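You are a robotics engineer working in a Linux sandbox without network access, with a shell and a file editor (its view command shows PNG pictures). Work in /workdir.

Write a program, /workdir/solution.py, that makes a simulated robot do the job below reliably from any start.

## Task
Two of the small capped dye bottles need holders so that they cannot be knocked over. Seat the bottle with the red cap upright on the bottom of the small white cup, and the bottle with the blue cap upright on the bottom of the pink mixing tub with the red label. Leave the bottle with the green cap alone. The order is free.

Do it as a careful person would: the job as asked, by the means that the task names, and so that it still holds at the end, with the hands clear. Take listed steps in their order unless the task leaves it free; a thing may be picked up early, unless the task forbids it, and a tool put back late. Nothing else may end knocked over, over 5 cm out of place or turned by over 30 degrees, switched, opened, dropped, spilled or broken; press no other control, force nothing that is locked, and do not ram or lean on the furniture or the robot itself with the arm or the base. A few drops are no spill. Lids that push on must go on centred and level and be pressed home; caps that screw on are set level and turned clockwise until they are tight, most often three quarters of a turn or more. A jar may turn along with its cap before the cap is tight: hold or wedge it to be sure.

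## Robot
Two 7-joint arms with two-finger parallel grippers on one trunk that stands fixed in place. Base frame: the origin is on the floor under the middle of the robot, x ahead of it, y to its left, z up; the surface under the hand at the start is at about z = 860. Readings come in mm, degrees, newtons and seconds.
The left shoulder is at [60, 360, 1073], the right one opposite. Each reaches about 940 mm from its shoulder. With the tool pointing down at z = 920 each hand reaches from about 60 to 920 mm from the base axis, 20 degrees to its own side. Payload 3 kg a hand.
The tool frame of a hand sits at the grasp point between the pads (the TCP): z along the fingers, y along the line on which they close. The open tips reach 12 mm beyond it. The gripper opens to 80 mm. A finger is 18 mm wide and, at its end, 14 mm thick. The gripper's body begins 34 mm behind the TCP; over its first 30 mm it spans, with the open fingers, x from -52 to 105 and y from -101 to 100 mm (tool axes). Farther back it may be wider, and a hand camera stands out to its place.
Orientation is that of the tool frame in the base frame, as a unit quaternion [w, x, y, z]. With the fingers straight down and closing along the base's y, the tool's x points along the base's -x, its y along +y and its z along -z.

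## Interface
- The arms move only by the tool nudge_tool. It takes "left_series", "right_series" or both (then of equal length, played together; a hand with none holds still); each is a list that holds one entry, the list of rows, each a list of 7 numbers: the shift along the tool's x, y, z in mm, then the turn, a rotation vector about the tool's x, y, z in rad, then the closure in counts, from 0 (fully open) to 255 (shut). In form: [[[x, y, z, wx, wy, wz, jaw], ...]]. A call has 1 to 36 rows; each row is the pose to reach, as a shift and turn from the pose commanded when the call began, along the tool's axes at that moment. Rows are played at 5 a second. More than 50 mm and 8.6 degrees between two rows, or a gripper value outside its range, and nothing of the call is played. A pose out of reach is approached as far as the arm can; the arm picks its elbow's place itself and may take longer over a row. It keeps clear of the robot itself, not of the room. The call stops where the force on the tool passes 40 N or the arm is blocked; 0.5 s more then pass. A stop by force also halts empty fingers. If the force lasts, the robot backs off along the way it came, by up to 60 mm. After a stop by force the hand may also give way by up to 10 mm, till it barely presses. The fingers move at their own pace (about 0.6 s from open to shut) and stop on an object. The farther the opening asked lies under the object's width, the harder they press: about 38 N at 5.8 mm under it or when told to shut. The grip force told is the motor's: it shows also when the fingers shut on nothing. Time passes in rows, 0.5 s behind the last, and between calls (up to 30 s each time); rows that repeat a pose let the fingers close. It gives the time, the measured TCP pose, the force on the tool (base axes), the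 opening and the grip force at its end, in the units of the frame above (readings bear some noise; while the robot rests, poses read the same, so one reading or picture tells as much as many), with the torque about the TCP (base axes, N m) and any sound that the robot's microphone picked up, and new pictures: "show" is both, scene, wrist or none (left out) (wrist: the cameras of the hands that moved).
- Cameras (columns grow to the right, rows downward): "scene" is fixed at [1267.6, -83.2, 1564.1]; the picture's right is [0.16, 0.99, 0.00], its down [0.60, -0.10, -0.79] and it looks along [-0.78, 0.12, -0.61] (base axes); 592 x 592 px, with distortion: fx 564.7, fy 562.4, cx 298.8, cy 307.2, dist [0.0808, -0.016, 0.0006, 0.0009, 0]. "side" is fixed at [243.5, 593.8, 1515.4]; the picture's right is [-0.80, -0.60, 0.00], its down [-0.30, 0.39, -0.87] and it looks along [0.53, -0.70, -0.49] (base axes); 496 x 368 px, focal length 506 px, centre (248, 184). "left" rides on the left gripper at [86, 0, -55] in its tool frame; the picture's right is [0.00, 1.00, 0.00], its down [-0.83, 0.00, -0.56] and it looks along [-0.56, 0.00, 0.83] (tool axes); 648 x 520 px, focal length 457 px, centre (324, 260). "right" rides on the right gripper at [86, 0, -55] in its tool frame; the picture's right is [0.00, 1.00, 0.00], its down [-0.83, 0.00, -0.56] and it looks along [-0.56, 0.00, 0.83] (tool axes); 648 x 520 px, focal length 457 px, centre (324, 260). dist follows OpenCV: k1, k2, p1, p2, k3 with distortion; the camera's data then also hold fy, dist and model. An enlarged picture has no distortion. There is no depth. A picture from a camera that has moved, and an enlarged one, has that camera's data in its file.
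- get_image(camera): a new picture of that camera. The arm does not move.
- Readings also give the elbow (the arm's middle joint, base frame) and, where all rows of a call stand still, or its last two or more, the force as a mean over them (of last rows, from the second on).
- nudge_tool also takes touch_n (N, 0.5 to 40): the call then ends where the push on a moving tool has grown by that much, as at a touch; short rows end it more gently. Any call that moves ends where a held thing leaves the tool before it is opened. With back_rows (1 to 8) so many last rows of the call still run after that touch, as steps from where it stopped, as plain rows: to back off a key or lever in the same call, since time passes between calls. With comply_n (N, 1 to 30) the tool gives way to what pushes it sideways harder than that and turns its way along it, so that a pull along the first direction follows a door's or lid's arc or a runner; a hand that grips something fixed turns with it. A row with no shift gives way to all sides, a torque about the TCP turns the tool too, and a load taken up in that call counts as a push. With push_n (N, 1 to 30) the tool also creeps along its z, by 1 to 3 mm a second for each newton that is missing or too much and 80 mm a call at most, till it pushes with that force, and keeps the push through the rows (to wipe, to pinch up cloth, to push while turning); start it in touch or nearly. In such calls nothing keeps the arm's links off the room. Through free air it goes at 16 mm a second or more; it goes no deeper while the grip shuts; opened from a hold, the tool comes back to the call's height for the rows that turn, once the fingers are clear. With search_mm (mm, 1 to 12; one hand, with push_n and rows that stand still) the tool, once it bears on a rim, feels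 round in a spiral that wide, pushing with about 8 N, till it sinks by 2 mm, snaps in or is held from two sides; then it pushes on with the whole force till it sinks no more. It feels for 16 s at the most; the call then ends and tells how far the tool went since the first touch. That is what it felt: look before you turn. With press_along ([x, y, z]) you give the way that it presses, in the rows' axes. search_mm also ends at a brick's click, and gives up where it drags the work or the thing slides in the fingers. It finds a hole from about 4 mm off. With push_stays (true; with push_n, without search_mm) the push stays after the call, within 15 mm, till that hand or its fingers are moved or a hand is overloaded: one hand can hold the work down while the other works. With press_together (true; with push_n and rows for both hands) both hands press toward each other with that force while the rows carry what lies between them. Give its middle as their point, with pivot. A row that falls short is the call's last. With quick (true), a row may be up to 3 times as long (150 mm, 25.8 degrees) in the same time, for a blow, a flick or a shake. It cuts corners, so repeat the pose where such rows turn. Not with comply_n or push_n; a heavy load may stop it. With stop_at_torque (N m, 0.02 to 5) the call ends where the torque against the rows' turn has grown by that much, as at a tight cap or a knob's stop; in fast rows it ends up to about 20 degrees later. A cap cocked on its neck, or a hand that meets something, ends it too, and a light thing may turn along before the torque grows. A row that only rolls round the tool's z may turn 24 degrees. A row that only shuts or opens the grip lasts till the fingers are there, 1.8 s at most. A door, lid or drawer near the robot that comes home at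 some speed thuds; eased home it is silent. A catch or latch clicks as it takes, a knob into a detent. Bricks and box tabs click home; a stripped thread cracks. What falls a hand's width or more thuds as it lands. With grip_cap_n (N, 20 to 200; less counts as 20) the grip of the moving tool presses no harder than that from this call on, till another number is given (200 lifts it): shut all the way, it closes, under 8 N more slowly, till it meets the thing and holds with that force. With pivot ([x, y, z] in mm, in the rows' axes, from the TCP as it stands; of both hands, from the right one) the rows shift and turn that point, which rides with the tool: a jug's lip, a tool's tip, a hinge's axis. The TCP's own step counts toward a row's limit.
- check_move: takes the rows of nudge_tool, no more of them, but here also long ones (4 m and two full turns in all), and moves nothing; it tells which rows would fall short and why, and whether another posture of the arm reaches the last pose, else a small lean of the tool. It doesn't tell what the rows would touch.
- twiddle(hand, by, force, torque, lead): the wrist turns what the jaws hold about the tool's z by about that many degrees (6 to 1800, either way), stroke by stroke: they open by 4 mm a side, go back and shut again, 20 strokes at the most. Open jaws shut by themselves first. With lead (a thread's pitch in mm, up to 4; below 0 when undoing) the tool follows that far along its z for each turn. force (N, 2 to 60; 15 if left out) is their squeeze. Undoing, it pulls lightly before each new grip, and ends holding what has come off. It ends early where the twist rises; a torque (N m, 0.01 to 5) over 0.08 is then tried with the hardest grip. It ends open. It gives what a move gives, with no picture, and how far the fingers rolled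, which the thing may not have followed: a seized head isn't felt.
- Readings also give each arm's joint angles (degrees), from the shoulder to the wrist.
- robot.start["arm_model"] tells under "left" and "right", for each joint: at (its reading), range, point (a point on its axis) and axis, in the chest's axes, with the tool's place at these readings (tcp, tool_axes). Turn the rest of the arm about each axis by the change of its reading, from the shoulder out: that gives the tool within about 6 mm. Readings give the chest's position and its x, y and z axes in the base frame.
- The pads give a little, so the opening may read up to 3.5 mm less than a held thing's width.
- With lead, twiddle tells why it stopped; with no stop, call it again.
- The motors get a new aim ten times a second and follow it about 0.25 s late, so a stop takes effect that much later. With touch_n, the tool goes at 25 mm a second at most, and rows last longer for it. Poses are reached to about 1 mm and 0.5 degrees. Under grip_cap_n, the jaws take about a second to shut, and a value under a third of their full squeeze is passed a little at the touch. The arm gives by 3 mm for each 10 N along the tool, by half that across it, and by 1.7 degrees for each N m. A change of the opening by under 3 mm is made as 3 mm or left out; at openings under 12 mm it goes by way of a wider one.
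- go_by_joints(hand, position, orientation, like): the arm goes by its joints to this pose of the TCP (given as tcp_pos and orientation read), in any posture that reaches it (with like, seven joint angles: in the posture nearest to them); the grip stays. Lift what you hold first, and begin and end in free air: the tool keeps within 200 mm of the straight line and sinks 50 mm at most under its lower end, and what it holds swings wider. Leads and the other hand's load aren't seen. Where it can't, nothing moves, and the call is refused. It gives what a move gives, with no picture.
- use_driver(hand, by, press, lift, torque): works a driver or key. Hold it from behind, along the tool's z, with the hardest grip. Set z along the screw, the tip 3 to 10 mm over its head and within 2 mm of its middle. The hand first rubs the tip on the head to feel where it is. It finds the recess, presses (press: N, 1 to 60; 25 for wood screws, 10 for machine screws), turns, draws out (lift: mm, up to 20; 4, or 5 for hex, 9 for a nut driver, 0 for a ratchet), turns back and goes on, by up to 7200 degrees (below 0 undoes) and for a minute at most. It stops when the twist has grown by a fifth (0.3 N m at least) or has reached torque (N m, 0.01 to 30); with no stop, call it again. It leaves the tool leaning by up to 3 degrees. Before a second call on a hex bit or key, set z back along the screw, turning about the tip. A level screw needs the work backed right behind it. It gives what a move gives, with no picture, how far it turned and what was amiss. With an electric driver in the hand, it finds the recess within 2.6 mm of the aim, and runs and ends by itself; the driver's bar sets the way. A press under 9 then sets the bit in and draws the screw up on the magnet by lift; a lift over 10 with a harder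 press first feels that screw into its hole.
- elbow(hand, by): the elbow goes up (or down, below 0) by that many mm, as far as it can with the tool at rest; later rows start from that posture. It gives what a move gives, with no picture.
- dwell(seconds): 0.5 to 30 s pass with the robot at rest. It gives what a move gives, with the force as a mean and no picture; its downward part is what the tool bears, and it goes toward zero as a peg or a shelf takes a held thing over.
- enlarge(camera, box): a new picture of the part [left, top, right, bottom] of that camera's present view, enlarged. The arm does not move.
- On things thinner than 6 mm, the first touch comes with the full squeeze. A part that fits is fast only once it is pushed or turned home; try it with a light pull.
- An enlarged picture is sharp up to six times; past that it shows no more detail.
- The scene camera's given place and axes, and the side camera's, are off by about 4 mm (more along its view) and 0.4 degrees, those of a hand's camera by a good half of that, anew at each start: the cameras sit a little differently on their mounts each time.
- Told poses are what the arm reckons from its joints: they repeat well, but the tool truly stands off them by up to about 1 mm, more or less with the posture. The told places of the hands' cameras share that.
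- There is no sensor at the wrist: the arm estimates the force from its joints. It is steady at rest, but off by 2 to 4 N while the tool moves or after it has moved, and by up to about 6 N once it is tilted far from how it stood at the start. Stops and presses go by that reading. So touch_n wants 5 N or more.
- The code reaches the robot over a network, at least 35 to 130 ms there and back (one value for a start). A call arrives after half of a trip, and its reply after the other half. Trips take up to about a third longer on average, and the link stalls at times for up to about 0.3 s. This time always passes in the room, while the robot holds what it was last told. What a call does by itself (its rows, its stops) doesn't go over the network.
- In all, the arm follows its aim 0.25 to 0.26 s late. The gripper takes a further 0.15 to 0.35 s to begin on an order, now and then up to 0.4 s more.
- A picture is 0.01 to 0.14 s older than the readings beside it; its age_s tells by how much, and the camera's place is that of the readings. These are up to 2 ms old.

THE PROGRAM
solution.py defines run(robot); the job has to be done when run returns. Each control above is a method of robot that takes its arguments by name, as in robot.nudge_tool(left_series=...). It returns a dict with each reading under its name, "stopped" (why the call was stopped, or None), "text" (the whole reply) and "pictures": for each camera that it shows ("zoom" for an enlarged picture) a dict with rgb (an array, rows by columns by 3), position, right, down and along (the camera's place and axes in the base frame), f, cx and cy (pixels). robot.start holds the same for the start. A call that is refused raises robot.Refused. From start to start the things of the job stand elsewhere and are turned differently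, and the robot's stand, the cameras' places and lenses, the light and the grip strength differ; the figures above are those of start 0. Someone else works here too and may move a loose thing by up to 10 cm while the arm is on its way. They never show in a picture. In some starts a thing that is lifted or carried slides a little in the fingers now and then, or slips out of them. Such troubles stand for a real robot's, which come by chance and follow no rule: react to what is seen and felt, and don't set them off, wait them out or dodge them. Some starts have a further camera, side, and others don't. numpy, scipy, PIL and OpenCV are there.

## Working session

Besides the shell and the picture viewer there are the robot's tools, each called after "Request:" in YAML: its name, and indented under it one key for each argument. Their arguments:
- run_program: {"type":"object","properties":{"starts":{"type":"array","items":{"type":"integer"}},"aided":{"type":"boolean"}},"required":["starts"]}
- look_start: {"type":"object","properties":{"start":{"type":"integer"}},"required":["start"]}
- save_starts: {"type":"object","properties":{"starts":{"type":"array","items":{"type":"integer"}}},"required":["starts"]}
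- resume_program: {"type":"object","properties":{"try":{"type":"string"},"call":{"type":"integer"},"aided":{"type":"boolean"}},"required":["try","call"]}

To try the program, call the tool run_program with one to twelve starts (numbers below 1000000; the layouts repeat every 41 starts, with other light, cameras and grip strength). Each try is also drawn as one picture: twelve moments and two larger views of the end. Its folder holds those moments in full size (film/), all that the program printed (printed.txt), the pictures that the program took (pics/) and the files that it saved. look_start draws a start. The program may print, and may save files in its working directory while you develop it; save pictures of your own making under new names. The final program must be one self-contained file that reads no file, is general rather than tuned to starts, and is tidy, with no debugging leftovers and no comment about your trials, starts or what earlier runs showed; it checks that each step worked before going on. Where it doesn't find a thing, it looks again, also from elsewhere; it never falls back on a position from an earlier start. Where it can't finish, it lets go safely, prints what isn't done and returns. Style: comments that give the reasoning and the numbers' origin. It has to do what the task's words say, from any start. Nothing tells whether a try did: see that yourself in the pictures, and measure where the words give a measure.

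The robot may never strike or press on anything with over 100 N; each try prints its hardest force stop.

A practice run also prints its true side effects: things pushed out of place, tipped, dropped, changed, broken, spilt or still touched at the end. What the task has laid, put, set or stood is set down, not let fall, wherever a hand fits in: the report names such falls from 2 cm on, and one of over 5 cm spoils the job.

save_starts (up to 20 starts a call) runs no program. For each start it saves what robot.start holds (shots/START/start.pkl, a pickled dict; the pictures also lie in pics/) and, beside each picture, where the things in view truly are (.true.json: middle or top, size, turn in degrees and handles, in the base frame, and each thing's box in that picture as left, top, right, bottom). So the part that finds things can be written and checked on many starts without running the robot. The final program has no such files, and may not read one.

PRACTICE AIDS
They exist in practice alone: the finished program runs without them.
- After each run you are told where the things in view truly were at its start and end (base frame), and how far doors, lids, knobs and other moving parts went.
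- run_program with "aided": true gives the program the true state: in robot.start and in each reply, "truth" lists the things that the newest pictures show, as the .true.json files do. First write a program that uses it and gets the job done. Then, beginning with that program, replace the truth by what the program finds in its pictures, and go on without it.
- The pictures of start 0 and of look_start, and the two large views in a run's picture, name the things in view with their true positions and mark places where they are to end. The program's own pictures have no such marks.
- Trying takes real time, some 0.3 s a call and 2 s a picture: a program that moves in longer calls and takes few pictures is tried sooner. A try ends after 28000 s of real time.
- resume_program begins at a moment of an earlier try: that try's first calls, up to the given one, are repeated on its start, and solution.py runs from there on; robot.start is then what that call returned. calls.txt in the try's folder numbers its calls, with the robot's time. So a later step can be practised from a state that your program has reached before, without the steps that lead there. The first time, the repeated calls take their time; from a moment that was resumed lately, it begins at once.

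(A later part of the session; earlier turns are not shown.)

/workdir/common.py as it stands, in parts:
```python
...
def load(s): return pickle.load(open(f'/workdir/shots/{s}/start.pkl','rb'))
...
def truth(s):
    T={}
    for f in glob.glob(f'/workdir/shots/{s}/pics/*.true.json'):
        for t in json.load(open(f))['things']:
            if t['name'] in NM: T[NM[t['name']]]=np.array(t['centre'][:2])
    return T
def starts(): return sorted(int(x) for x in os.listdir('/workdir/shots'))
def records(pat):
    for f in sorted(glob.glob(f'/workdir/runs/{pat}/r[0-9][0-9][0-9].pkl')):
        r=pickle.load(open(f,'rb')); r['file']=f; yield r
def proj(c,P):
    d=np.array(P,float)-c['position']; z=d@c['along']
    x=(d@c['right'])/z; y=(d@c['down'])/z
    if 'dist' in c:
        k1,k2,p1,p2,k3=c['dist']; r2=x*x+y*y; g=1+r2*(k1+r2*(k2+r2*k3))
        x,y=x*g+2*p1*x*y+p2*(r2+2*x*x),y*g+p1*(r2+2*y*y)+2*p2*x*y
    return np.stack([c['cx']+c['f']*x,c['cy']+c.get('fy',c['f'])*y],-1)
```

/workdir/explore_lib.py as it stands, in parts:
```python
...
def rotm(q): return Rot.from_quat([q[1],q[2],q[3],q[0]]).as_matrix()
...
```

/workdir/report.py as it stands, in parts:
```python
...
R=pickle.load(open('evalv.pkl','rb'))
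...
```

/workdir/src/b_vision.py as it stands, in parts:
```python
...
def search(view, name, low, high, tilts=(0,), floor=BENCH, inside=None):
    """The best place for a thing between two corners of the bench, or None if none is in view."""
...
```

```bash
cd /workdir && ls -la . src && cat src/a_head.py src/b_vision.py
```

```text
.:
total 388
drwxr-xr-x  8 agent agent   4096 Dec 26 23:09 .
drwxr-xr-x 22 root  root    4096 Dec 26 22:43 ..
-rw-r--r--  1 agent agent   7888 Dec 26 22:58 aided1.py
-rw-r--r--  1 agent agent    921 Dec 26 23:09 calib.py
-rw-r--r--  1 agent agent   2349 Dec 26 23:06 colstat.py
-rw-r--r--  1 agent agent   1038 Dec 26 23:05 common.py
-rw-r--r--  1 agent agent 283278 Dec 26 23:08 evalv.pkl
-rw-r--r--  1 agent agent   1819 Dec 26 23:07 evalv.py
-rw-r--r--  1 agent agent   1814 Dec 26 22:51 explore_lib.py
-rw-r--r--  1 agent agent    699 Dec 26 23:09 fing.py
-rw-r--r--  1 agent agent   1310 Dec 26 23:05 geo.py
-rw-r--r--  1 agent agent    530 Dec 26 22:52 grid.py
-rw-r--r--  1 agent agent    442 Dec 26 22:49 mont.py
-rw-r--r--  1 agent agent    375 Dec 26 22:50 mont2.py
drwxr-xr-x  2 agent agent   4096 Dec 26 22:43 pics
-rw-r--r--  1 agent agent    834 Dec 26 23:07 report.py
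drwxr-xr-x 23 agent agent   4096 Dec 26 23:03 runs
drwxr-xr-x 32 agent agent   4096 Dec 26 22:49 shots
-rw-r--r--  1 agent agent    996 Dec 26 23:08 showv.py
-rw-r--r--  1 agent agent    564 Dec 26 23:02 slips.py
-rw-r--r--  1 agent agent   6810 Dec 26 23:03 solution.py
drwxr-xr-x  2 agent agent   4096 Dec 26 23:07 src
drwxr-xr-x  3 agent agent   4096 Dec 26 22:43 start0
-rw-r--r--  1 agent agent    501 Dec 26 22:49 summ.py
drwxr-xr-x  2 agent agent   4096 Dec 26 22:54 view
-rw-r--r--  1 agent agent   1136 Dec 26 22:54 zview.py

src:
total 28
drwxr-xr-x 2 agent agent  4096 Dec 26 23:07 .
drwxr-xr-x 8 agent agent  4096 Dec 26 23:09 ..
-rw-r--r-- 1 agent agent  2027 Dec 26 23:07 a_head.py
-rw-r--r-- 1 agent agent 14003 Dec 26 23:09 b_vision.py
"""Seat the red-capped dye bottle in the white cup and the blue-capped one in the pink tub.

The program looks, plans one move of a bottle, makes it and looks again, until each bottle is
seen upright in its holder. Usually one move does it. A bottle that no single grip can take to
its holder is first put on a free spot of the bench, and one that has fallen is stood up there.

Lengths are in mm and angles in degrees, in the base frame unless the tool frame is named.
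"""
from collections import namedtuple
from itertools import product

import cv2
import numpy as np
from scipy.spatial.transform import Rotation, Slerp

BENCH = 860.0                   # height of the bench top, from the robot's description
UP = np.array([0.0, 0.0, 1.0])
JOBS = (("red", "cup"), ("blue", "tub"))
BOTTLES = ("red", "blue", "green")

# Sizes of the things, measured in close pictures of the hand cameras.
BOTTLE_HEIGHT, BODY_RADIUS, CAP_RADIUS = 85.0, 17.3, 11.2
Holder = namedtuple("Holder", "height foot_radius rim_radius")
HOLDERS = {"cup": Holder(80.0, 28.0, 37.5), "tub": Holder(115.0, 37.0, 49.5)}
HOLDER_FLOOR = 4.0              # a holder's inner floor lies this far over the bench
LYING = 94.0                    # a fallen bottle rests on its foot and its thinner cap


def ramp(value, low, high):
    """A soft threshold: 0 below low, 1 above high."""
    return np.clip((value - low) / (high - low), 0.0, 1.0)


def unit(vectors):
    return vectors / np.maximum(np.linalg.norm(vectors, axis=-1, keepdims=True), 1e-9)


def direction(heading, tilt):
    """The unit vector that is tilted from the vertical toward a compass heading."""
    heading, tilt = np.broadcast_arrays(np.radians(heading), np.radians(tilt))
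    return np.stack([np.cos(heading) * np.sin(tilt), np.sin(heading) * np.sin(tilt),
                     np.cos(tilt)], axis=-1)


def grid(*axes):
    """All combinations of the given values, one in each row."""
    return np.stack(np.meshgrid(*axes, indexing="ij"), axis=-1).reshape(-1, len(axes)).astype(float)


# ---------------------------------------------------------------------------------------------
# Seeing. All things are round, so a place is the middle of the foot and the axis. A place is
# scored by projecting the thing's outline and coloured parts into a picture.
# ---------------------------------------------------------------------------------------------

Sighting = namedtuple("Sighting", "score foot axis")


def marks(heights, radii, spreads, slope=0.0, edge=None, whole=False):
    """Sample points on a round thing, as rows of (height, radius, slope, spread, whole, upright).

    spread is the way round from the side that faces the camera: at 1 or -1 a point is on the
    silhouette of a wall with that slope, or, on a whole ring, straight behind. edge says which
    way an edge runs through the points: along the "ring" or up the "wall".
    """
    return np.array([(height, radius, slope, spread, whole, edge == "wall")
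                     for height, radius in zip(*np.broadcast_arrays(heights, radii))
                     for spread in spreads], dtype=float)


FRONT, SIDES = np.linspace(-0.7, 0.7, 5), (-1, 1)


def bottle_model(colour):
    """Cues as (weight, kind, points). From the foot up: brown glass, a cream label with a band
    in the cap's colour, the glass shoulder, the cap."""
    around = np.linspace(-1, 1, 12, endpoint=False)
    return [
        (1.0, "edge", marks([B_TOP], CAP_RADIUS, around, edge="ring", whole=True)),
        (1.0, "edge", marks([70, 75, 80], CAP_RADIUS, SIDES, edge="wall")),
        (1.0, "edge", marks([10, 20, 30, 40, 48], BODY_RADIUS, SIDES, edge="wall")),
        (2.0, "edge", marks([B_FOOT, B_L0, B_L1, B_L2], [B_FR] + 3 * [BODY_RADIUS], FRONT, edge="ring")),
        (2.0, colour, np.vstack([marks([71, 79], CAP_RADIUS, FRONT[1:4]),
                                 marks([B_TOP], 5, around[::3], whole=True)])),
        (0.5, colour, marks([(B_L1 + B_L2) / 2], BODY_RADIUS, FRONT)),
        (1.0, "glass", marks([7, 51], BODY_RADIUS, FRONT[1:4])),
        (1.0, "pale", marks([19, 33], BODY_RADIUS, FRONT)),
        (-1.0, colour, np.vstack([marks([72, 82], CAP_RADIUS + 5, SIDES),
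                                  marks([19, 33], BODY_RADIUS, FRONT[1:4])])),
    ]


def holder_model(holder, colour):
    """Cues as (weight, kind, points): the rim, the outline of the wall, the inside's colour."""
    slope = (holder.rim_radius - holder.foot_radius) / holder.height
    around = np.linspace(-1, 1, 32, endpoint=False)

    def wall(shares, spreads, **more):
        heights = holder.height * np.array(shares)
        return marks(heights, holder.foot_radius + slope * heights, spreads, slope, **more)

    return [
        (4.0, "edge", wall([1.0], around, edge="ring", whole=True)),
        (1.0, "edge", wall([0.2, 0.4, 0.6, 0.8], SIDES, edge="wall")),
        (1.0, "edge", wall([0.0], np.linspace(-0.9, 0.9, 9), edge="ring")),
        (2.0, colour, marks(holder.height, holder.rim_radius * np.array([0.4, 0.8]),
                            around[::4], whole=True)),
    ]


B_TOP, B_FOOT, B_FR, B_L0, B_L1, B_L2 = 84.0, 1.5, 16.0, 13.0, 40.0, 45.0
MODELS = {name: bottle_model(name) for name in BOTTLES}
MODELS["cup"] = holder_model(HOLDERS["cup"], "white")
MODELS["tub"] = holder_model(HOLDERS["tub"], "pink")


class View:
    """One picture with its camera. blind holds point sets in front of the lens that hide things."""

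    def __init__(self, picture, offset=0.0, blind=()):
        self.camera = picture
        self.eye = np.asarray(picture["position"], dtype=float) + offset
        self.axes = np.column_stack([picture["right"], picture["down"], picture["along"]])
        self.clear = np.ones(picture["rgb"].shape[:2], np.uint8)
        for points in blind:
            outline = np.round(np.column_stack(self.project(points))).astype(np.int32)
            cv2.fillConvexPoly(self.clear, cv2.convexHull(outline), 0)
        self.levels = {}

    def project(self, points):
        local = (points - self.eye) @ self.axes
        depth = np.maximum(local[..., 2], 1.0)
        x, y = local[..., 0] / depth, local[..., 1] / depth
        if "dist" in self.camera:
            k1, k2, p1, p2, k3 = self.camera["dist"]
            r2 = np.minimum(x * x + y * y, 2.0)     # the lens formula fails far off the picture
            gain = 1 + r2 * (k1 + r2 * (k2 + r2 * k3))
            x, y = (x * gain + 2 * p1 * x * y + p2 * (r2 + 2 * x * x),
                    y * gain + p1 * (r2 + 2 * y * y) + 2 * p2 * x * y)
        return (self.camera["cx"] + self.camera["f"] * x,
                self.camera["cy"] + self.camera.get("fy", self.camera["f"]) * y)

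    def maps(self, shrink):
        """How much each pixel looks like each kind of cue, in the picture shrunk that often."""
        if shrink not in self.levels:
            rgb = cv2.resize(self.camera["rgb"].astype(np.float32), None, fx=1 / shrink,
                             fy=1 / shrink, interpolation=cv2.INTER_AREA)
            # In logarithms shade is an offset that drops out; the 8 calms the grain in the dark.
            log = np.log(cv2.GaussianBlur(rgb, (0, 0), 0.7) + 8)
            warm = log[..., 0] - log[..., 2]
            magenta = log[..., 0] + log[..., 2] - 2 * log[..., 1]
            # The limits lie between the (warm, magenta) values measured under varied light:
            # red (1.1, 1.0), blue (-0.7, -0.3), green (0.5, -0.8), pink (0.3, 0.4),
            # brown glass (0.9, 0.1), bare bench (0.4, 0), label (0.2, 0), white cup (0.05, 0).
            plain = 1 - ramp(np.abs(magenta), 0.25, 0.5)
            maps = {"red": ramp(magenta, 0.3, 0.6) * ramp(warm, 0.4, 0.7),
                    "blue": ramp(-warm, 0.05, 0.25),
                    "green": ramp(-magenta, 0.3, 0.55) * ramp(warm, 0.1, 0.3),
                    "pink": ramp(magenta, 0.05, 0.2) * (1 - ramp(warm, 0.7, 1.0)),
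                    "glass": plain * ramp(warm, 0.45, 0.75),
                    "pale": plain * (1 - ramp(np.abs(warm), 0.45, 0.75)),
                    "white": (1 - ramp(np.abs(magenta), 0.12, 0.25))
                    * (1 - ramp(np.abs(warm), 0.2, 0.6))}
            # An edge is kept as its doubled angle, so its sign doesn't matter and texture sums
            # to nothing. Steps well over 3 % a pixel count fully, grain hardly at all.
            smooth = cv2.GaussianBlur(log, (0, 0), 0.8)
            gx, gy = cv2.Sobel(smooth, -1, 1, 0) / 8, cv2.Sobel(smooth, -1, 0, 1) / 8
            xx, yy, xy = (gx * gx).mean(2), (gy * gy).mean(2), (gx * gy).mean(2)
            total = xx + yy + EDGE_FLOOR ** 2
            maps["cos"], maps["sin"] = (yy - xx) / total, -2 * xy / total
            self.levels[shrink] = maps
        return self.levels[shrink]

    def sample(self, kind, shrink, u, v):
        u, v = ((np.clip(a, -99, 9999) / shrink - 0.5).astype(np.float32) for a in (u, v))
        return cv2.remap(self.maps(shrink)[kind], u, v, cv2.INTER_LINEAR)

    def shows(self, u, v):
        u, v = (np.clip(a, -99, 9999).astype(np.float32) for a in (u, v))
        return cv2.remap(self.clear, u, v, cv2.INTER_NEAREST) > 0

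    def edge_fit(self, points, along, shrink):
        """Near 1 where the picture has an edge through these points in these directions."""
        (u, v), (u2, v2) = self.project(points), self.project(points + along)
        doubled = 2 * np.arctan2(v2 - v, u2 - u)
        return (self.sample("cos", shrink, u, v) * np.cos(doubled)
                + self.sample("sin", shrink, u, v) * np.sin(doubled))

    def shrink_for(self, point, grain):
        """How often to shrink the picture so that a pixel spans about grain mm at the point."""
        pixel = max((point - self.eye) @ self.axes[:, 2], 50.0) / self.camera["f"]
        return float(2 ** (np.round(2 * np.log2(max(grain / pixel, 1.0))) / 2))

    def score(self, name, feet, axes, grain, inside=None):
        """From 0 to 1, how well the thing fits the picture at each of these places.

        inside = (middle, Holder) names a holder whose wall may hide the thing's lower part.
        """
        if len(feet) > 4000:
            return np.concatenate([self.score(name, feet[k:k + 4000], axes[k:k + 4000], grain, inside)
                                   for k in range(0, len(feet), 4000)])
        shrink = self.shrink_for(feet.mean(0), grain)
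        feet, axes = feet[:, None], axes[:, None]
        eye_height = ((self.eye - feet) * axes).sum(-1)
        toward = self.eye - feet - eye_height[..., None] * axes
        eye_reach = np.maximum(np.linalg.norm(toward, axis=-1), 1e-3)
        toward = unit(toward)
        across = np.cross(axes, toward)
        earned = seen = possible = 0.0
        for weight, kind, points in MODELS[name]:
            height, radius, slope, spread, whole, upright = points.T
            silhouette = np.arccos(np.clip((radius + slope * (eye_height - height)) / eye_reach, -1, 1))
            angle = (spread * np.where(whole, np.pi, silhouette))[..., None]
            outward = np.cos(angle) * toward + np.sin(angle) * across
            at = feet + height[:, None] * axes + radius[:, None] * outward
            u, v = self.project(at)
            visible = self.shows(u, v) & ((whole > 0) | (silhouette > 0.3))
            if inside is not None:
                middle, holder = inside
                share = (BENCH + holder.height - at[..., 2]) / (self.eye[2] - at[..., 2])
                at_rim = at[..., :2] + share[..., None] * (self.eye[:2] - at[..., :2])
                visible &= (share < 0) | (np.linalg.norm(at_rim - middle[:2], axis=-1)
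                                          < holder.rim_radius - 3)
            if kind == "edge":
                along = np.where(upright[:, None], axes + slope[:, None] * outward,
                                 np.cross(axes, outward))
                fit = self.edge_fit(at, along, shrink)
            else:
                fit = self.sample(kind, shrink, u, v)
            earned = earned + weight * (fit * visible).mean(1)
            if weight > 0:
                seen, possible = seen + weight * visible.mean(1), possible + weight
        # Hidden parts don't count against a place, as long as a good half of the thing shows.
        return earned / np.maximum(seen, 0.6 * possible)


EDGE_FLOOR = 0.03


def climb(score, start, steps):
    """Improve a row of parameters by trying its neighbours, with ever shorter steps."""
    moves = grid(*[(0, -step, step) if step else (0,) for step in steps])
    best, value = np.array(start, dtype=float), -1.0
    for size, grain in ((1.0, 2.0), (0.5, 1.2), (0.25, 0.8), (0.125, 0.8)):
        for _ in range(4):
            scores = score(best + size * moves, grain)
            best, value = best + size * moves[scores.argmax()], scores.max()
            if scores.argmax() == 0:
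                break
    return value, best


def resting(rows):
    """Feet and axes for rows of (x, y, heading, tilt, floor): (x, y) is under the cap's middle,
    and a tilted bottle rests on the edge of its foot."""
    axes = direction(rows[:, 2], rows[:, 3])
    return np.column_stack([rows[:, :2] - 76 * axes[:, :2],
                            rows[:, 4] + BODY_RADIUS * np.abs(np.sin(np.radians(rows[:, 3])))]), axes


def search(view, name, low, high, tilts=(0,), floor=BENCH, inside=None):
    """The best place for a thing between two corners of the bench, or None if none is in view."""
    spots = np.stack(np.meshgrid(np.arange(low[0], high[0], 4.0), np.arange(low[1], high[1], 4.0)), -1)
    best = None
    for tilt in tilts:
        # Only spots that show the right colour at the cap, or any of the rim, are worth scoring.
        height = (HOLDERS[name].height if name in HOLDERS
                  else 76 * np.cos(np.radians(tilt)) + BODY_RADIUS * np.sin(np.radians(tilt)))
        u, v = view.project(np.insert(spots, 2, floor + height, axis=-1))
        if name in HOLDERS:
            worth = (0 < u) & (u < view.clear.shape[1]) & (0 < v) & (v < view.clear.shape[0])
        else:
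            worth = view.sample(name, 1.0, u, v) > 0.4
        places = spots[worth]
        if not len(places):
            continue
        headings = np.arange(0, 360, 12) if tilt else [0]
        rows = np.array([(*place, heading, tilt, floor) for place in places for heading in headings])

        def score(rows, grain):
            return view.score(name, *resting(rows), grain, inside)

        scores = score(rows, 2.5)
        for _ in range(3):
            first = rows[scores.argmax()]
            value, row = climb(score, first, (3, 3, 6 if tilt else 0, 6 if 0 < tilt < 90 else 0, 0))
            if best is None or value > best.score:
                best = Sighting(value, *(part[0] for part in resting(row[None])))
            scores[np.linalg.norm(rows[:, :2] - first[:2], axis=1) < 12] = -1
    return best


def mount_offset(picture, tcp, axes, opening):
    """How far a hand's camera truly sits from its told place, in the tool frame.

    The fingers are always in its picture, at a known place. The seams between their black pads
    and their white backs stand out in any light, so the offset is the one that lines them up.
    """
    points, along = [], []
    for side in (-1, 1):
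        seam = side * (opening / 2 + PAD[0])
        for share in np.linspace(0.1, 0.9, 6):
            points += [(PAD[1], seam, PAD[2] + 13 * share), (PAD[1] - 17 * share, side * (opening / 2 + PAD[3]), PAD[2]),
                       (PAD[4], side * (opening / 2 + 2 + 10 * share), 11.0)]
            along += [(0, 0, 1), (1, 0, 0), (0, 1, 0)]
    points, along = tcp + np.array(points) @ axes.T, np.array(along) @ axes.T
    view = View(picture)

    def score(offsets, grain):
        return view.edge_fit(points - (offsets @ axes.T)[:, None], along,
                             view.shrink_for(tcp, grain / 3)).mean(1)

    offsets = grid(*3 * [np.arange(-10, 10.1, 1)])
    return climb(score, offsets[score(offsets, 2.0).argmax()], (1, 1, 1))


PAD = [9.5, 9.0, -4.5, 9.0, 8.0]
```

```bash
cd /workdir && cat common.py evalv.py report.py calib.py aided1.py; nproc; ls runs
```

```text
import pickle, json, glob, os, numpy as np
def load(s): return pickle.load(open(f'/workdir/shots/{s}/start.pkl','rb'))
NM={'cherry dye bottle':'red','ocean dye bottle':'blue','moss dye bottle':'green','mixing cup':'cup','stained mixing tub':'tub'}
def truth(s):
    T={}
    for f in glob.glob(f'/workdir/shots/{s}/pics/*.true.json'):
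        for t in json.load(open(f))['things']:
            if t['name'] in NM: T[NM[t['name']]]=np.array(t['centre'][:2])
    return T
def starts(): return sorted(int(x) for x in os.listdir('/workdir/shots'))
def records(pat):
    for f in sorted(glob.glob(f'/workdir/runs/{pat}/r[0-9][0-9][0-9].pkl')):
        r=pickle.load(open(f,'rb')); r['file']=f; yield r
def proj(c,P):
    d=np.array(P,float)-c['position']; z=d@c['along']
    x=(d@c['right'])/z; y=(d@c['down'])/z
    if 'dist' in c:
        k1,k2,p1,p2,k3=c['dist']; r2=x*x+y*y; g=1+r2*(k1+r2*(k2+r2*k3))
        x,y=x*g+2*p1*x*y+p2*(r2+2*x*x),y*g+p1*(r2+2*y*y)+2*p2*x*y
    return np.stack([c['cx']+c['f']*x,c['cy']+c.get('fy',c['f'])*y],-1)
from common import *
import sys, time
from multiprocessing import Pool
from explore_lib import rotm
import cv2; cv2.setNumThreads(1)
G={}
exec(open('src/a_head.py').read()+open('src/b_vision.py').read(),G)
def blind(r,h):
    p=np.array(r[h+'_tcp_pos']); R=rotm(r[h+'_orientation']); w=r[h+'_width']/2
    out=[]
    for s in(-1,1):
        out.append(np.array([(x,s*(w+t),z) for x in(-11,11) for t,z in((-2,14),(16,14),(28,-24),(28,-34),(-2,-34))])@R.T+p)
    if 15<2*w<29:
        a=np.arange(12)*np.pi/6
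        out.append(np.vstack([np.c_[20*np.cos(a),20*np.sin(a),0*a+z] for z in(0,-95)])+p)
    return out
def cases():
    for s in starts():
        d=load(s); T=truth(s)
        for cn in d['pictures']: yield (f'shot{s}',cn,'start',d,T)
    for r in records('00[56]_*'):
        if r['tag'] in('survey','hover','carry'):
            T={n:np.array(t['centre'][:2]) for n,t in r['all'].items() if t['foot_top_z'][0]==860}
            for cn in r['pictures']:
                if cn=='scene' and r['tag']=='survey' or cn in('left','right') : yield (r['file'][14:-4],cn,r['tag'],r,T)
def one(a):
    f,cn,tag,r,T=a
    v=G['View'](r['pictures'][cn],blind(r,cn) if cn in('left','right') else ())
    out=[]
    for n in('red','blue','green','cup','tub'):
        if n not in T: continue
        t=time.time(); s=G['search'](v,n,(500,-700),(980,700)); t=time.time()-t
        u=proj(r['pictures'][cn],np.r_[T[n],920]); H,W=v.clear.shape
        out.append(dict(f=f,cam=cn,tag=tag,n=n,score=s.score if s else 0,err=(s.foot[:2]-T[n]) if s else np.array([999,999]),u=u,inview=40<u[0]<W-40 and 40<u[1]<H-40,t=t,dist=np.linalg.norm(v.eye-np.r_[T[n],920]),pos=s.foot if s else None))
    return out
if __name__=='__main__':
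    with Pool(2) as p: R=sum(p.map(one,list(cases())),[])
    pickle.dump(R,open('evalv.pkl','wb'))
import pickle, numpy as np
R=pickle.load(open('evalv.pkl','rb'))
for kind in('hand-far','hand-near','scene','side'):
    for n in('red','blue','green','cup','tub'):
        rs=[r for r in R if r['n']==n and (r['cam']==kind or r['cam'] in('left','right') and kind==('hand-near' if r['dist']<260 else 'hand-far'))]
        e=np.array([np.linalg.norm(r['err']) for r in rs]); sc=np.array([r['score'] for r in rs]); iv=np.array([r['inview'] for r in rs])
        if not len(rs): continue
        ok=e<22
        print(f"{kind:9s} {n:5s} inview {iv.sum():3d} found {(ok&iv).sum():3d} true-score",np.round(np.percentile(sc[ok&iv],[0,5,25,50]),2) if (ok&iv).any() else '', 'false',np.round(np.sort(sc[~ok])[::-1][:3],2),'err',np.round(np.percentile(e[ok&iv],[50,90,100]),1) if (ok&iv).any() else '',f"t {np.mean([r['t'] for r in rs]):.2f}")
from evalv import *
from scipy.optimize import minimize
D=[(load(s),h) for s in starts() for h in('left','right')]
def fit(d,h): return G['mount_offset'](d['pictures'][h],np.array(d[h+'_tcp_pos']),rotm(d[h+'_orientation']),d[h+'_width'])
# shape parameters: cached views
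_V=G['View']; cache={}
def V(p,*a,**k):
    if id(p) not in cache: cache[id(p)]=_V(p,*a,**k)
    return cache[id(p)]
G['View']=V
def ev(): 
    r=[fit(d,h) for d,h in D[:24]]; return np.mean([x[0] for x in r])
best=ev(); print(best)
for it in range(3):
    for k in (0,3,4,2):
        for st in (.4,-.4) if it<2 else (.2,-.2):
            while True:
                G['PAD'][k]+=st; e=ev()
                if e>best+5e-4: best=e
                else: G['PAD'][k]-=st; break
    print(best,np.round(G['PAD'],2))
r=[fit(d,h) for d,h in D]; o=np.array([x[1] for x in r])
print(np.round([x[0] for x in r],2)); print(o.mean(0),o.std(0),np.abs(o).max(0))
import numpy as np, pickle
from scipy.spatial.transform import Rotation as Rot
NM={'cherry dye bottle':'red','ocean dye bottle':'blue','moss dye bottle':'green','mixing cup':'cup','stained mixing tub':'tub'}
BENCH=860.; UP=np.array([0,0,1.])
HOLD={'cup':(37.5,80),'tub':(50,115)}
def rotm(q): return Rot.from_quat([q[1],q[2],q[3],q[0]]).as_matrix()
def tool(yaw,lean):
    c,s,cl,sl=np.cos(np.radians(yaw)),np.sin(np.radians(yaw)),np.cos(np.radians(lean)),np.sin(np.radians(lean))
    return np.array([[-c*cl,-s,c*sl],[-s*cl,c,s*sl],[-sl,0,-cl]])
SH={'left':np.array([60,360,1073.]),'right':np.array([60,-360,1073.])}
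def stretch(h,p,R):
    d=SH[h]-(p-207*R[:,2]); a=d@R[:,2]
    return np.hypot(a,np.sqrt(d@d-a*a)-88)
def pull(h,p,R,lim=712):
    u=SH[h]-p; u[2]=0; u/=np.linalg.norm(u); p=p.copy()
    for _ in range(8):
        e=stretch(h,p,R)-lim
        if e<.05: break
        p+=u*e
    return p
def outline(w):
    P=[(x,s*(w/2+t),z) for s in(-1,1) for x in(-9,0,9) for t,z in((0,12),(14,12),(14,-4),(26,-24))]
    P+=[(x,y,z) for x,z in((-16,-34),(16,-34),(-20,-42),(20,-42),(-25,-75),(25,-75)) for y in np.linspace(-101,101,21)]
    P+=[(x,y,z) for x,z in((-52,-42),(-31,-42),(-52,-82),(50,-72),(74,-58),(93,-46),(107,-67)) for y in(-21,0,21)]
    return np.array(P,float)
def gap(P,things):
    g=99.
    for n,xy in things.items():
        r,hh=HOLD.get(n,(17.5,85))
        g=min(g,np.hypot(np.maximum(np.linalg.norm(P[:,:2]-xy,axis=1)-r,0),np.maximum(P[:,2]-BENCH-hh,0)).min())
    return g
def column(h,p,R,top):
    return [pull(h,np.r_[p[:2],z],R) for z in np.linspace(p[2],top,8)]
def az(h,xy): return np.degrees(np.arctan2(xy[1]-SH[h][1],xy[0]-SH[h][0]))
def tcp_at(xy,z,yaw,lean):
    return np.r_[xy,z]-tool(yaw,0)[:,0]*(-1)*(4*np.sin(np.radians(lean)))
def best_yaw(h,xy,z,lean,things,maxpull):
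    best=(-1e9,None)
    ring=np.array([(17.5*np.cos(a),17.5*np.sin(a),BENCH-z) for a in np.arange(12)*np.pi/6])
    for dy in range(-90,91,6):
        yaw=az(h,xy)+dy; R=tool(yaw,lean); p=tcp_at(xy,z,yaw,lean)
        if stretch(h,p,R)>712: continue
        col=column(h,p,R,z+125)
        pl=np.linalg.norm(col[-1][:2]-p[:2])
        if pl>maxpull: continue
        B=np.vstack([outline(44)@R.T,ring])
        g=gap(np.vstack([B+c for c in col]),things)
        if g<5: continue
        sc=min(g,20)-abs(dy)*.05-pl*.1
        if sc>best[0]: best=(sc,yaw)
    return best
def grip_h(holder,lean):
    l=np.radians(lean); room=34*np.cos(l)-16*np.sin(abs(l))
    return max(77,(HOLD[holder][1]-4+2.5-room) if holder else 0)
class B:
    def __init__(s,robot):
        s.r=robot; s.jaw={'left':0,'right':0}; s.T={}; s.n=0; s.upd(robot.start)
    def upd(s,rep,tag=''):
        s.last=rep
        for t in rep.get('truth',[]):
            if t['name'] in NM:
                n=NM[t['name']]
                if n in s.T and n!=getattr(s,'held',None) and np.linalg.norm(np.subtract(s.T[n]['centre'],t['centre']))>2:
                    print('   MOVED',n,s.T[n]['centre'],'->',t['centre'],'tilt',t['tilt'],'at',tag,rep['time_s'])
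                s.T[n]=t
        if rep.get('pictures'):
            s.n+=1; pickle.dump({k:v for k,v in rep.items() if k!='text'}|{'all':dict(s.T),'tag':tag},open(f'r{s.n:03d}.pkl','wb'))
        return rep
    def xy(s,n): return np.array(s.T[n]['centre'][:2])
    def things(s,*but): return {n:s.xy(n) for n in s.T if n not in but}
    def pose(s,h): return np.array(s.last[h+'_tcp_pos']),rotm(s.last[h+'_orientation'])
    def rows(s,h,path,speed,n=None):
        p0,R0=s.pose(h)
        P=np.array([p0]+[p for p,R in path]); Rs=Rot.from_matrix([R0]+[R for p,R in path])
        seg=np.maximum(np.maximum(np.linalg.norm(np.diff(P,axis=0),axis=1)/speed,np.degrees((Rs[:-1].inv()*Rs[1:]).magnitude())/28),1e-3)
        T=np.r_[0,np.cumsum(seg)]
        n=n or int(np.ceil(T[-1]*5))+2
        v=np.ones(n); v[0]=v[-1]=.33
        if n>3: v[1]=v[-2]=.67
        t=np.minimum(np.cumsum(v)/v.sum()*T[-1],T[-1])
        from scipy.spatial.transform import Slerp
        pp=np.c_[[np.interp(t,T,P[:,k]) for k in range(3)]].T
        w=(Rs[0].inv()*Slerp(T,Rs)(t)).as_rotvec()
        return np.c_[(pp-p0)@R0,w,np.full(n,s.jaw[h])].tolist()
    def go(s,paths,speed=180,tag='',**kw):
        n=max(len(s.rows(h,p,speed)) for h,p in paths.items())
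        if n>36: print('LONG',n); n=36
        rep=s.upd(s.r.nudge_tool(**{h+'_series':[s.rows(h,p,speed,n)] for h,p in paths.items()},**kw),tag)
        for h,path in paths.items():
            pp,RR=s.pose(h); o=''
            if getattr(s,'held',None):
                t=s.T[s.held]; o=f"rel {np.round((np.array(t['centre'])-pp)@tool(s.yaw,0),1)} tilt {t['tilt']} yaw {round(t['yaw']-s.yaw)}"
            print(tag,h,'t',rep['time_s'],'z',pp[2],'err',np.round(pp-path[-1][0],1),'Fz',rep[h+'_wrist_force'][2],'w',rep[h+'_width'],o,(rep['stopped'] or '')[:70], 'SHORT' if 'out of reach' in rep['text'] else '',[l for l in rep['text'].split('\n') if 'sound' in l or 'heard' in l] or '')
        return rep
    def grip(s,h,w,**kw):
        s.jaw[h]=round(255*(1-w/80))
        return s.upd(s.r.nudge_tool(**{h+'_series':[[[0,0,0,0,0,0,s.jaw[h]]]*2]},**kw),'grip')
def plan(b,bottle,holder):
    src=b.xy(bottle); dst=b.xy(holder); best=(-1e9,None)
    for h in SH:
        for lean in range(0,36,2):
            gh=grip_h(holder,lean)
            s1,y1=best_yaw(h,src,BENCH+gh,lean,b.things(bottle),60)
            if y1 is None: continue
            s2,y2=best_yaw(h,dst,BENCH+4+gh,lean,b.things(bottle,holder),15)
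            if y2 is None: continue
            sc=s1+s2-.3*lean-1.*(gh-77)
            if sc>best[0]: best=(sc,(h,lean,gh,y1,y2))
    return best[1]
def park(h): return [(np.array([420,500 if h=='left' else -500,1250.]),tool(0,0))]
def run(robot):
    b=B(robot)
    b.go({h:[(np.array([520,280*s,1330.]),tool(0,0))] for h,s in(('left',1),('right',-1))},tag='survey',show='both')
    for bottle,holder in(('red','cup'),('blue','tub')):
      for attempt in range(3):
        if b.T[bottle]['tilt']>10: print('LYING',b.T[bottle]); break
        pl=plan(b,bottle,holder); print('PLAN',bottle,pl)
        if not pl: break
        h,lean,gh,y1,y2=pl; o='left' if h=='right' else 'right'
        src=b.xy(bottle); R=tool(y1,lean); p=tcp_at(src,BENCH+gh,y1,lean); b.yaw=y1
        b.jaw[h]=round(255*(1-44/80))
        b.go({o:park(o)},tag='park')
        b.go({h:[(pull(h,np.r_[p[:2],1060],R),R),(pull(h,np.r_[p[:2],1005],R),R)]},tag='hover',show='both')
        if np.linalg.norm(b.xy(bottle)-src)>2: continue
        b.go({h:[(c,R) for c in column(h,p,R,1005)[::-1]]},60,tag='down',show='wrist')
        if np.linalg.norm(b.xy(bottle)-src)>2:
            b.go({h:[(c,R) for c in column(h,p,R,1005)]},60,tag='up'); continue
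        b.grip(h,0); b.held=bottle
        rep=b.go({h:[(c,R) for c in column(h,p,R,p[2]+130)]},80,tag='lift',show='wrist')
        for k in range(3):
            if rep[h+'_width']<15: break
            dst=b.xy(holder); R=tool(y2,lean); q=tcp_at(dst,BENCH+4+gh,y2,lean); b.yaw=y2
            rep=b.go({h:[(column(h,q,R,p[2]+130)[-1],R)]},110,tag='carry',show='both')
            if np.linalg.norm(b.xy(holder)-dst)<2: break
        if rep[h+'_width']>15:
            rep=b.go({h:[(c,R) for c in column(h,q+12*UP,R,p[2]+130)[::-1]]},60,tag='lower',show='wrist')
        if rep[h+'_width']>15:
            rep=b.go({h:[(q-6*UP,R)]},10,tag='touch',touch_n=5)
            b.grip(h,31); b.held=None
            b.go({h:[(c,R) for c in column(h,b.pose(h)[0],R,1030)]},60,tag='off',show='wrist')
            print('PLACED',b.T[bottle],b.T[holder]['centre']); break
        b.held=None
        print('LOST'); b.upd(robot.dwell(seconds=2)); b.jaw[h]=0
        b.go({h:[(pull(h,np.r_[b.pose(h)[0][:2],1100],R),R)]},tag='lost',show='both'); print(b.T[bottle])
    b.go({h:[(np.array([520,280*s,1330.]),tool(0,0))] for h,s in(('left',1),('right',-1))},tag='end',show='both')
2
003_start0
004_start0
005_start0
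005_start1
005_start2
005_start3
005_start5
005_start9
006_start10
006_start11
006_start12
006_start13
006_start14
006_start15
006_start16
006_start17
006_start4
006_start6
006_start7
006_start8
007_start11
```

View /workdir/start0/pics/000_scene.png

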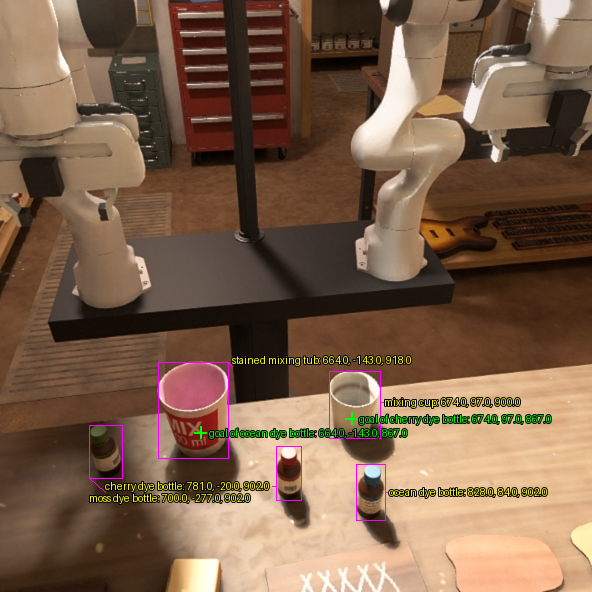

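```bash
cd /workdir && cat > evalv.py <<'EOF'
from common import *
import sys, time
from multiprocessing import Pool
from explore_lib import rotm
import cv2; cv2.setNumThreads(1)
G={}
exec(open('src/a_head.py').read()+open('src/b_vision.py').read(),G)
def blind(r,h):
    p=np.array(r[h+'_tcp_pos']); R=rotm(r[h+'_orientation']); w=r[h+'_width']/2
    out=[]
    for s in(-1,1):
        out.append(np.array([(x,s*(w+t),z) for x in(-11,11) for t,z in((-2,14),(16,14),(28,-24),(28,-34),(-2,-34))])@R.T+p)
    if 15<2*w<29:
        a=np.arange(12)*np.pi/6
        out.append(np.vstack([np.c_[20*np.cos(a),20*np.sin(a),0*a+z] for z in(0,-95)])+p)
    return out
_off={}
def offset(f,h):
    import re
    s=int(re.search(r'(?:shot|start)(\d+)',f).group(1))
    if (s,h) not in _off:
        d=load(s); _off[s,h]=G['mount_offset'](d['pictures'][h],np.array(d[h+'_tcp_pos']),rotm(d[h+'_orientation']),d[h+'_width'])[1]
    return _off[s,h]
def view(f,r,cn,cal=True):
    if cn in('left','right'):
        return G['View'](r['pictures'][cn],rotm(r[cn+'_orientation'])@offset(f,cn)*cal,blind(r,cn))
    return G['View'](r['pictures'][cn])
def cases():
    for s in starts():
        d=load(s); T=truth(s)
        for cn in d['pictures']: yield (f'shot{s}',cn,'start',d,T)
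    for r in records('00[56]_*'):
        if r['tag'] in('survey','hover','carry'):
            T={n:np.array(t['centre'][:2]) for n,t in r['all'].items() if t['foot_top_z'][0]==860}
            for cn in r['pictures']:
                if cn=='scene' and r['tag']=='survey' or cn in('left','right') : yield (r['file'][14:-4],cn,r['tag'],r,T)
def one(a):
    f,cn,tag,r,T=a
    v=view(f,r,cn)
    out=[]
    for n in('red','blue','green','cup','tub'):
        if n not in T: continue
        t=time.time(); s=G['search'](v,n,(500,-700),(980,700)); t=time.time()-t
        u=proj(r['pictures'][cn],np.r_[T[n],920]); H,W=v.clear.shape
        out.append(dict(f=f,cam=cn,tag=tag,n=n,score=s.score if s else 0,err=(s.foot[:2]-T[n]) if s else np.array([999,999]),u=u,inview=40<u[0]<W-40 and 40<u[1]<H-40,t=t,dist=np.linalg.norm(v.eye-np.r_[T[n],920]),pos=s.foot if s else None,eye=v.eye,R=rotm(r[cn+'_orientation']) if cn in('left','right') else None,T=T[n]))
    return out
if __name__=='__main__':
    with Pool(2) as p: R=sum(p.map(one,list(cases())),[])
    pickle.dump(R,open('evalv.pkl','wb'))
EOF
sed -i 's/^PAD = .*/PAD = [9.9, 9.0, -4.5, 9.0, 8.4]/' src/b_vision.py; time python3 evalv.py; python3 report.py
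```

```text
hand-far  red   inview  63 found  62 true-score [0.69 0.73 0.8  0.82] false [0.53 0.5  0.49] err [2.3 4.8 8.7] t 0.07
hand-far  blue  inview  64 found  60 true-score [0.51 0.75 0.78 0.81] false [0.45 0.44 0.43] err [2.6 5.9 7.8] t 0.04
hand-far  green inview  31 found  31 true-score [0.46 0.72 0.75 0.78] false [0.4  0.38 0.37] err [2.2 4.1 5.5] t 0.02
hand-far  cup   inview  56 found  55 true-score [0.38 0.71 0.83 0.87] false [0.6  0.56 0.54] err [1.6 4.  9.6] t 0.22
hand-far  tub   inview  55 found  54 true-score [0.48 0.61 0.8  0.89] false [0.37 0.36 0.35] err [1.9 3.8 5.6] t 0.19
hand-near red   inview  20 found  20 true-score [0.78 0.78 0.8  0.81] false [] err [1.4 1.9 2.5] t 0.08
hand-near blue  inview  26 found  25 true-score [0.69 0.8  0.82 0.83] false [0.47 0.26 0.  ] err [1.7 3.  4.1] t 0.06
hand-near green inview   2 found   2 true-score [0.82 0.82 0.83 0.84] false [0.24 0.24 0.23] err [2.7 3.4 3.6] t 0.05
hand-near cup   inview  19 found  19 true-score [0.63 0.74 0.82 0.84] false [0.46 0.37 0.34] err [2.1 2.4 3. ] t 0.10
hand-near tub   inview  16 found  16 true-score [0.52 0.58 0.85 0.89] false [0.3  0.26 0.25] err [1.9 2.8 3.4] t 0.07
scene     red   inview  48 found  42 true-score [0.44 0.52 0.63 0.66] false [0.56 0.54 0.5 ] err [ 7.3 14.8 15.8] t 0.08
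scene     blue  inview  48 found  48 true-score [0.64 0.66 0.69 0.72] false [] err [ 6.9 12.1 15.2] t 0.04
scene     green inview  17 found  17 true-score [0.6  0.6  0.64 0.69] false [0. 0. 0.] err [ 6.3 14.9 15.3] t 0.04
scene     cup   inview  48 found  48 true-score [0.61 0.69 0.77 0.8 ] false [] err [ 6.7  9.5 16.3] t 0.38
scene     tub   inview  48 found  48 true-score [0.81 0.82 0.85 0.89] false [] err [ 6.4  9.7 14. ] t 0.39
side      red   inview  30 found  27 true-score [0.56 0.62 0.64 0.67] false [0.49 0.48 0.48] err [4.2 7.7 9.1] t 0.05
side      blue  inview  30 found  30 true-score [0.53 0.62 0.66 0.68] false [] err [ 4.1  7.3 10. ] t 0.03
side      green inview  12 found  12 true-score [0.31 0.4  0.52 0.6 ] false [0.26 0.   0.  ] err [ 6.   9.7 10.1] t 0.03
side      cup   inview  26 found  26 true-score [0.63 0.66 0.74 0.78] false [] err [ 4.4  6.4 14. ] t 0.41
side      tub   inview  30 found  30 true-score [0.77 0.78 0.82 0.86] false [] err [ 4.1  8.5 10.7] t 0.41
real	1m19.309s
user	2m33.224s
sys	0m1.160s
```

```bash
cd /workdir && cat > bias.py <<'EOF'
import pickle, numpy as np
R=pickle.load(open('evalv.pkl','rb'))
rs=[r for r in R if r['R'] is not None and r['score']>.68 and np.linalg.norm(r['err'])<15]
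# error along the line of sight (horizontal) and across it
for near in(1,0):
  for n in('red','blue','green','cup','tub'):
    E=[]
    for r in rs:
        if r['n']!=n or (r['dist']<260)!=near: continue
        x=-r['R'][:2,0]; x/=np.linalg.norm(x); y=np.array([-x[1],x[0]])
        d=r['T']-r['eye'][:2]; d/=np.linalg.norm(d)
        E.append((r['err']@x,r['err']@y,r['err']@d))
    E=np.array(E); print(near,n,len(E),E.mean(0).round(2),E.std(0).round(2))
# least squares: constant camera offset in tool frame
A=[];b=[]
for r in rs:
    h={'cup':80,'tub':115}.get(r['n'],70)
    d=np.r_[r['T'],860+h]-r['eye']
    J=np.array([[1,0,-d[0]/d[2]],[0,1,-d[1]/d[2]]])@r['R']
    w=200/r['dist']
    A.append(J*w); b.append(-r['err']*w)
A=np.vstack(A); b=np.concatenate(b); x=np.linalg.lstsq(A,b,rcond=None)[0]; print(x, np.sqrt((b**2).mean()), np.sqrt(((b-A@x)**2).mean()))
EOF
python3 bias.py; python3 - <<'EOF'
import pickle, numpy as np
R=pickle.load(open('/workdir/evalv.pkl','rb'))
for r in R:
    if r['inview'] and (np.linalg.norm(r['err'])>22 or r['score']<.62) and r['cam'] in('left','right'): print(r['f'],r['cam'],r['tag'],r['n'],round(r['score'],2),r['err'].round(),r['u'].round())
EOF
```

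```text
1 red 20 [ 1.05 -0.06  1.05] [0.8  0.62 0.79]
1 blue 26 [ 1.32 -0.23  1.56] [1.18 0.98 1.07]
1 green 3 [ 0.58 -1.93  2.06] [1.77 0.82 1.43]
1 cup 19 [-1.64  0.04 -1.69] [0.78 0.8  0.74]
1 tub 15 [-1.15 -0.37 -1.16] [1.18 1.02 1.18]
0 red 69 [ 1.24 -0.06  1.7 ] [1.96 2.07 2.11]
0 blue 67 [1.59 0.03 2.32] [2.01 2.4  2.05]
0 green 31 [ 0.87 -0.89  1.43] [1.65 1.35 1.51]
0 cup 55 [-0.9  -0.08 -0.99] [1.73 1.57 1.84]
0 tub 52 [-1.1  -0.13 -1.  ] [1.65 1.36 1.73]
[-0.56305781  0.09429684  1.55179407] 0.9620945094613349 0.8960058635177481
shot3 right start blue 0.41 [-41. -23.] [540. 390.]
shot5 left start blue 0.26 [ 98. 433.] [ 85. 420.]
shot8 right start cup 0.49 [ -91. -335.] [586. 411.]
shot10 left start blue 0.34 [124. 455.] [ 63. 436.]
shot14 right start cup 0.51 [-9. -4.] [518. 369.]
shot19 right start blue 0.27 [-42. -24.] [536. 398.]
shot19 right start tub 0.59 [2. 0.] [394. 365.]
shot25 right start red 0.45 [-202. -289.] [532. 411.]
shot29 right start blue 0.51 [6. 1.] [288. 373.]
005_start2/r003 left hover blue 0.47 [-26.  27.] [204. 434.]
005_start9/r009 right hover tub 0.52 [-4. -2.] [321. 381.]
006_start12/r009 right hover cup 0.38 [-4.  1.] [183. 469.]
006_start14/r002 right survey tub 0.48 [-4. -1.] [540. 286.]
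006_start14/r003 left hover tub 0.52 [-3.  2.] [200. 392.]
006_start14/r009 right hover tub 0.17 [-207.  -93.] [333. 452.]
006_start14/r012 right carry cup 0.56 [-0. -0.] [465. 288.]
006_start15/r012 left carry green 0.46 [ 3. -3.] [222. 370.]
006_start4/r003 left hover tub 0.6 [0. 2.] [171. 397.]
```

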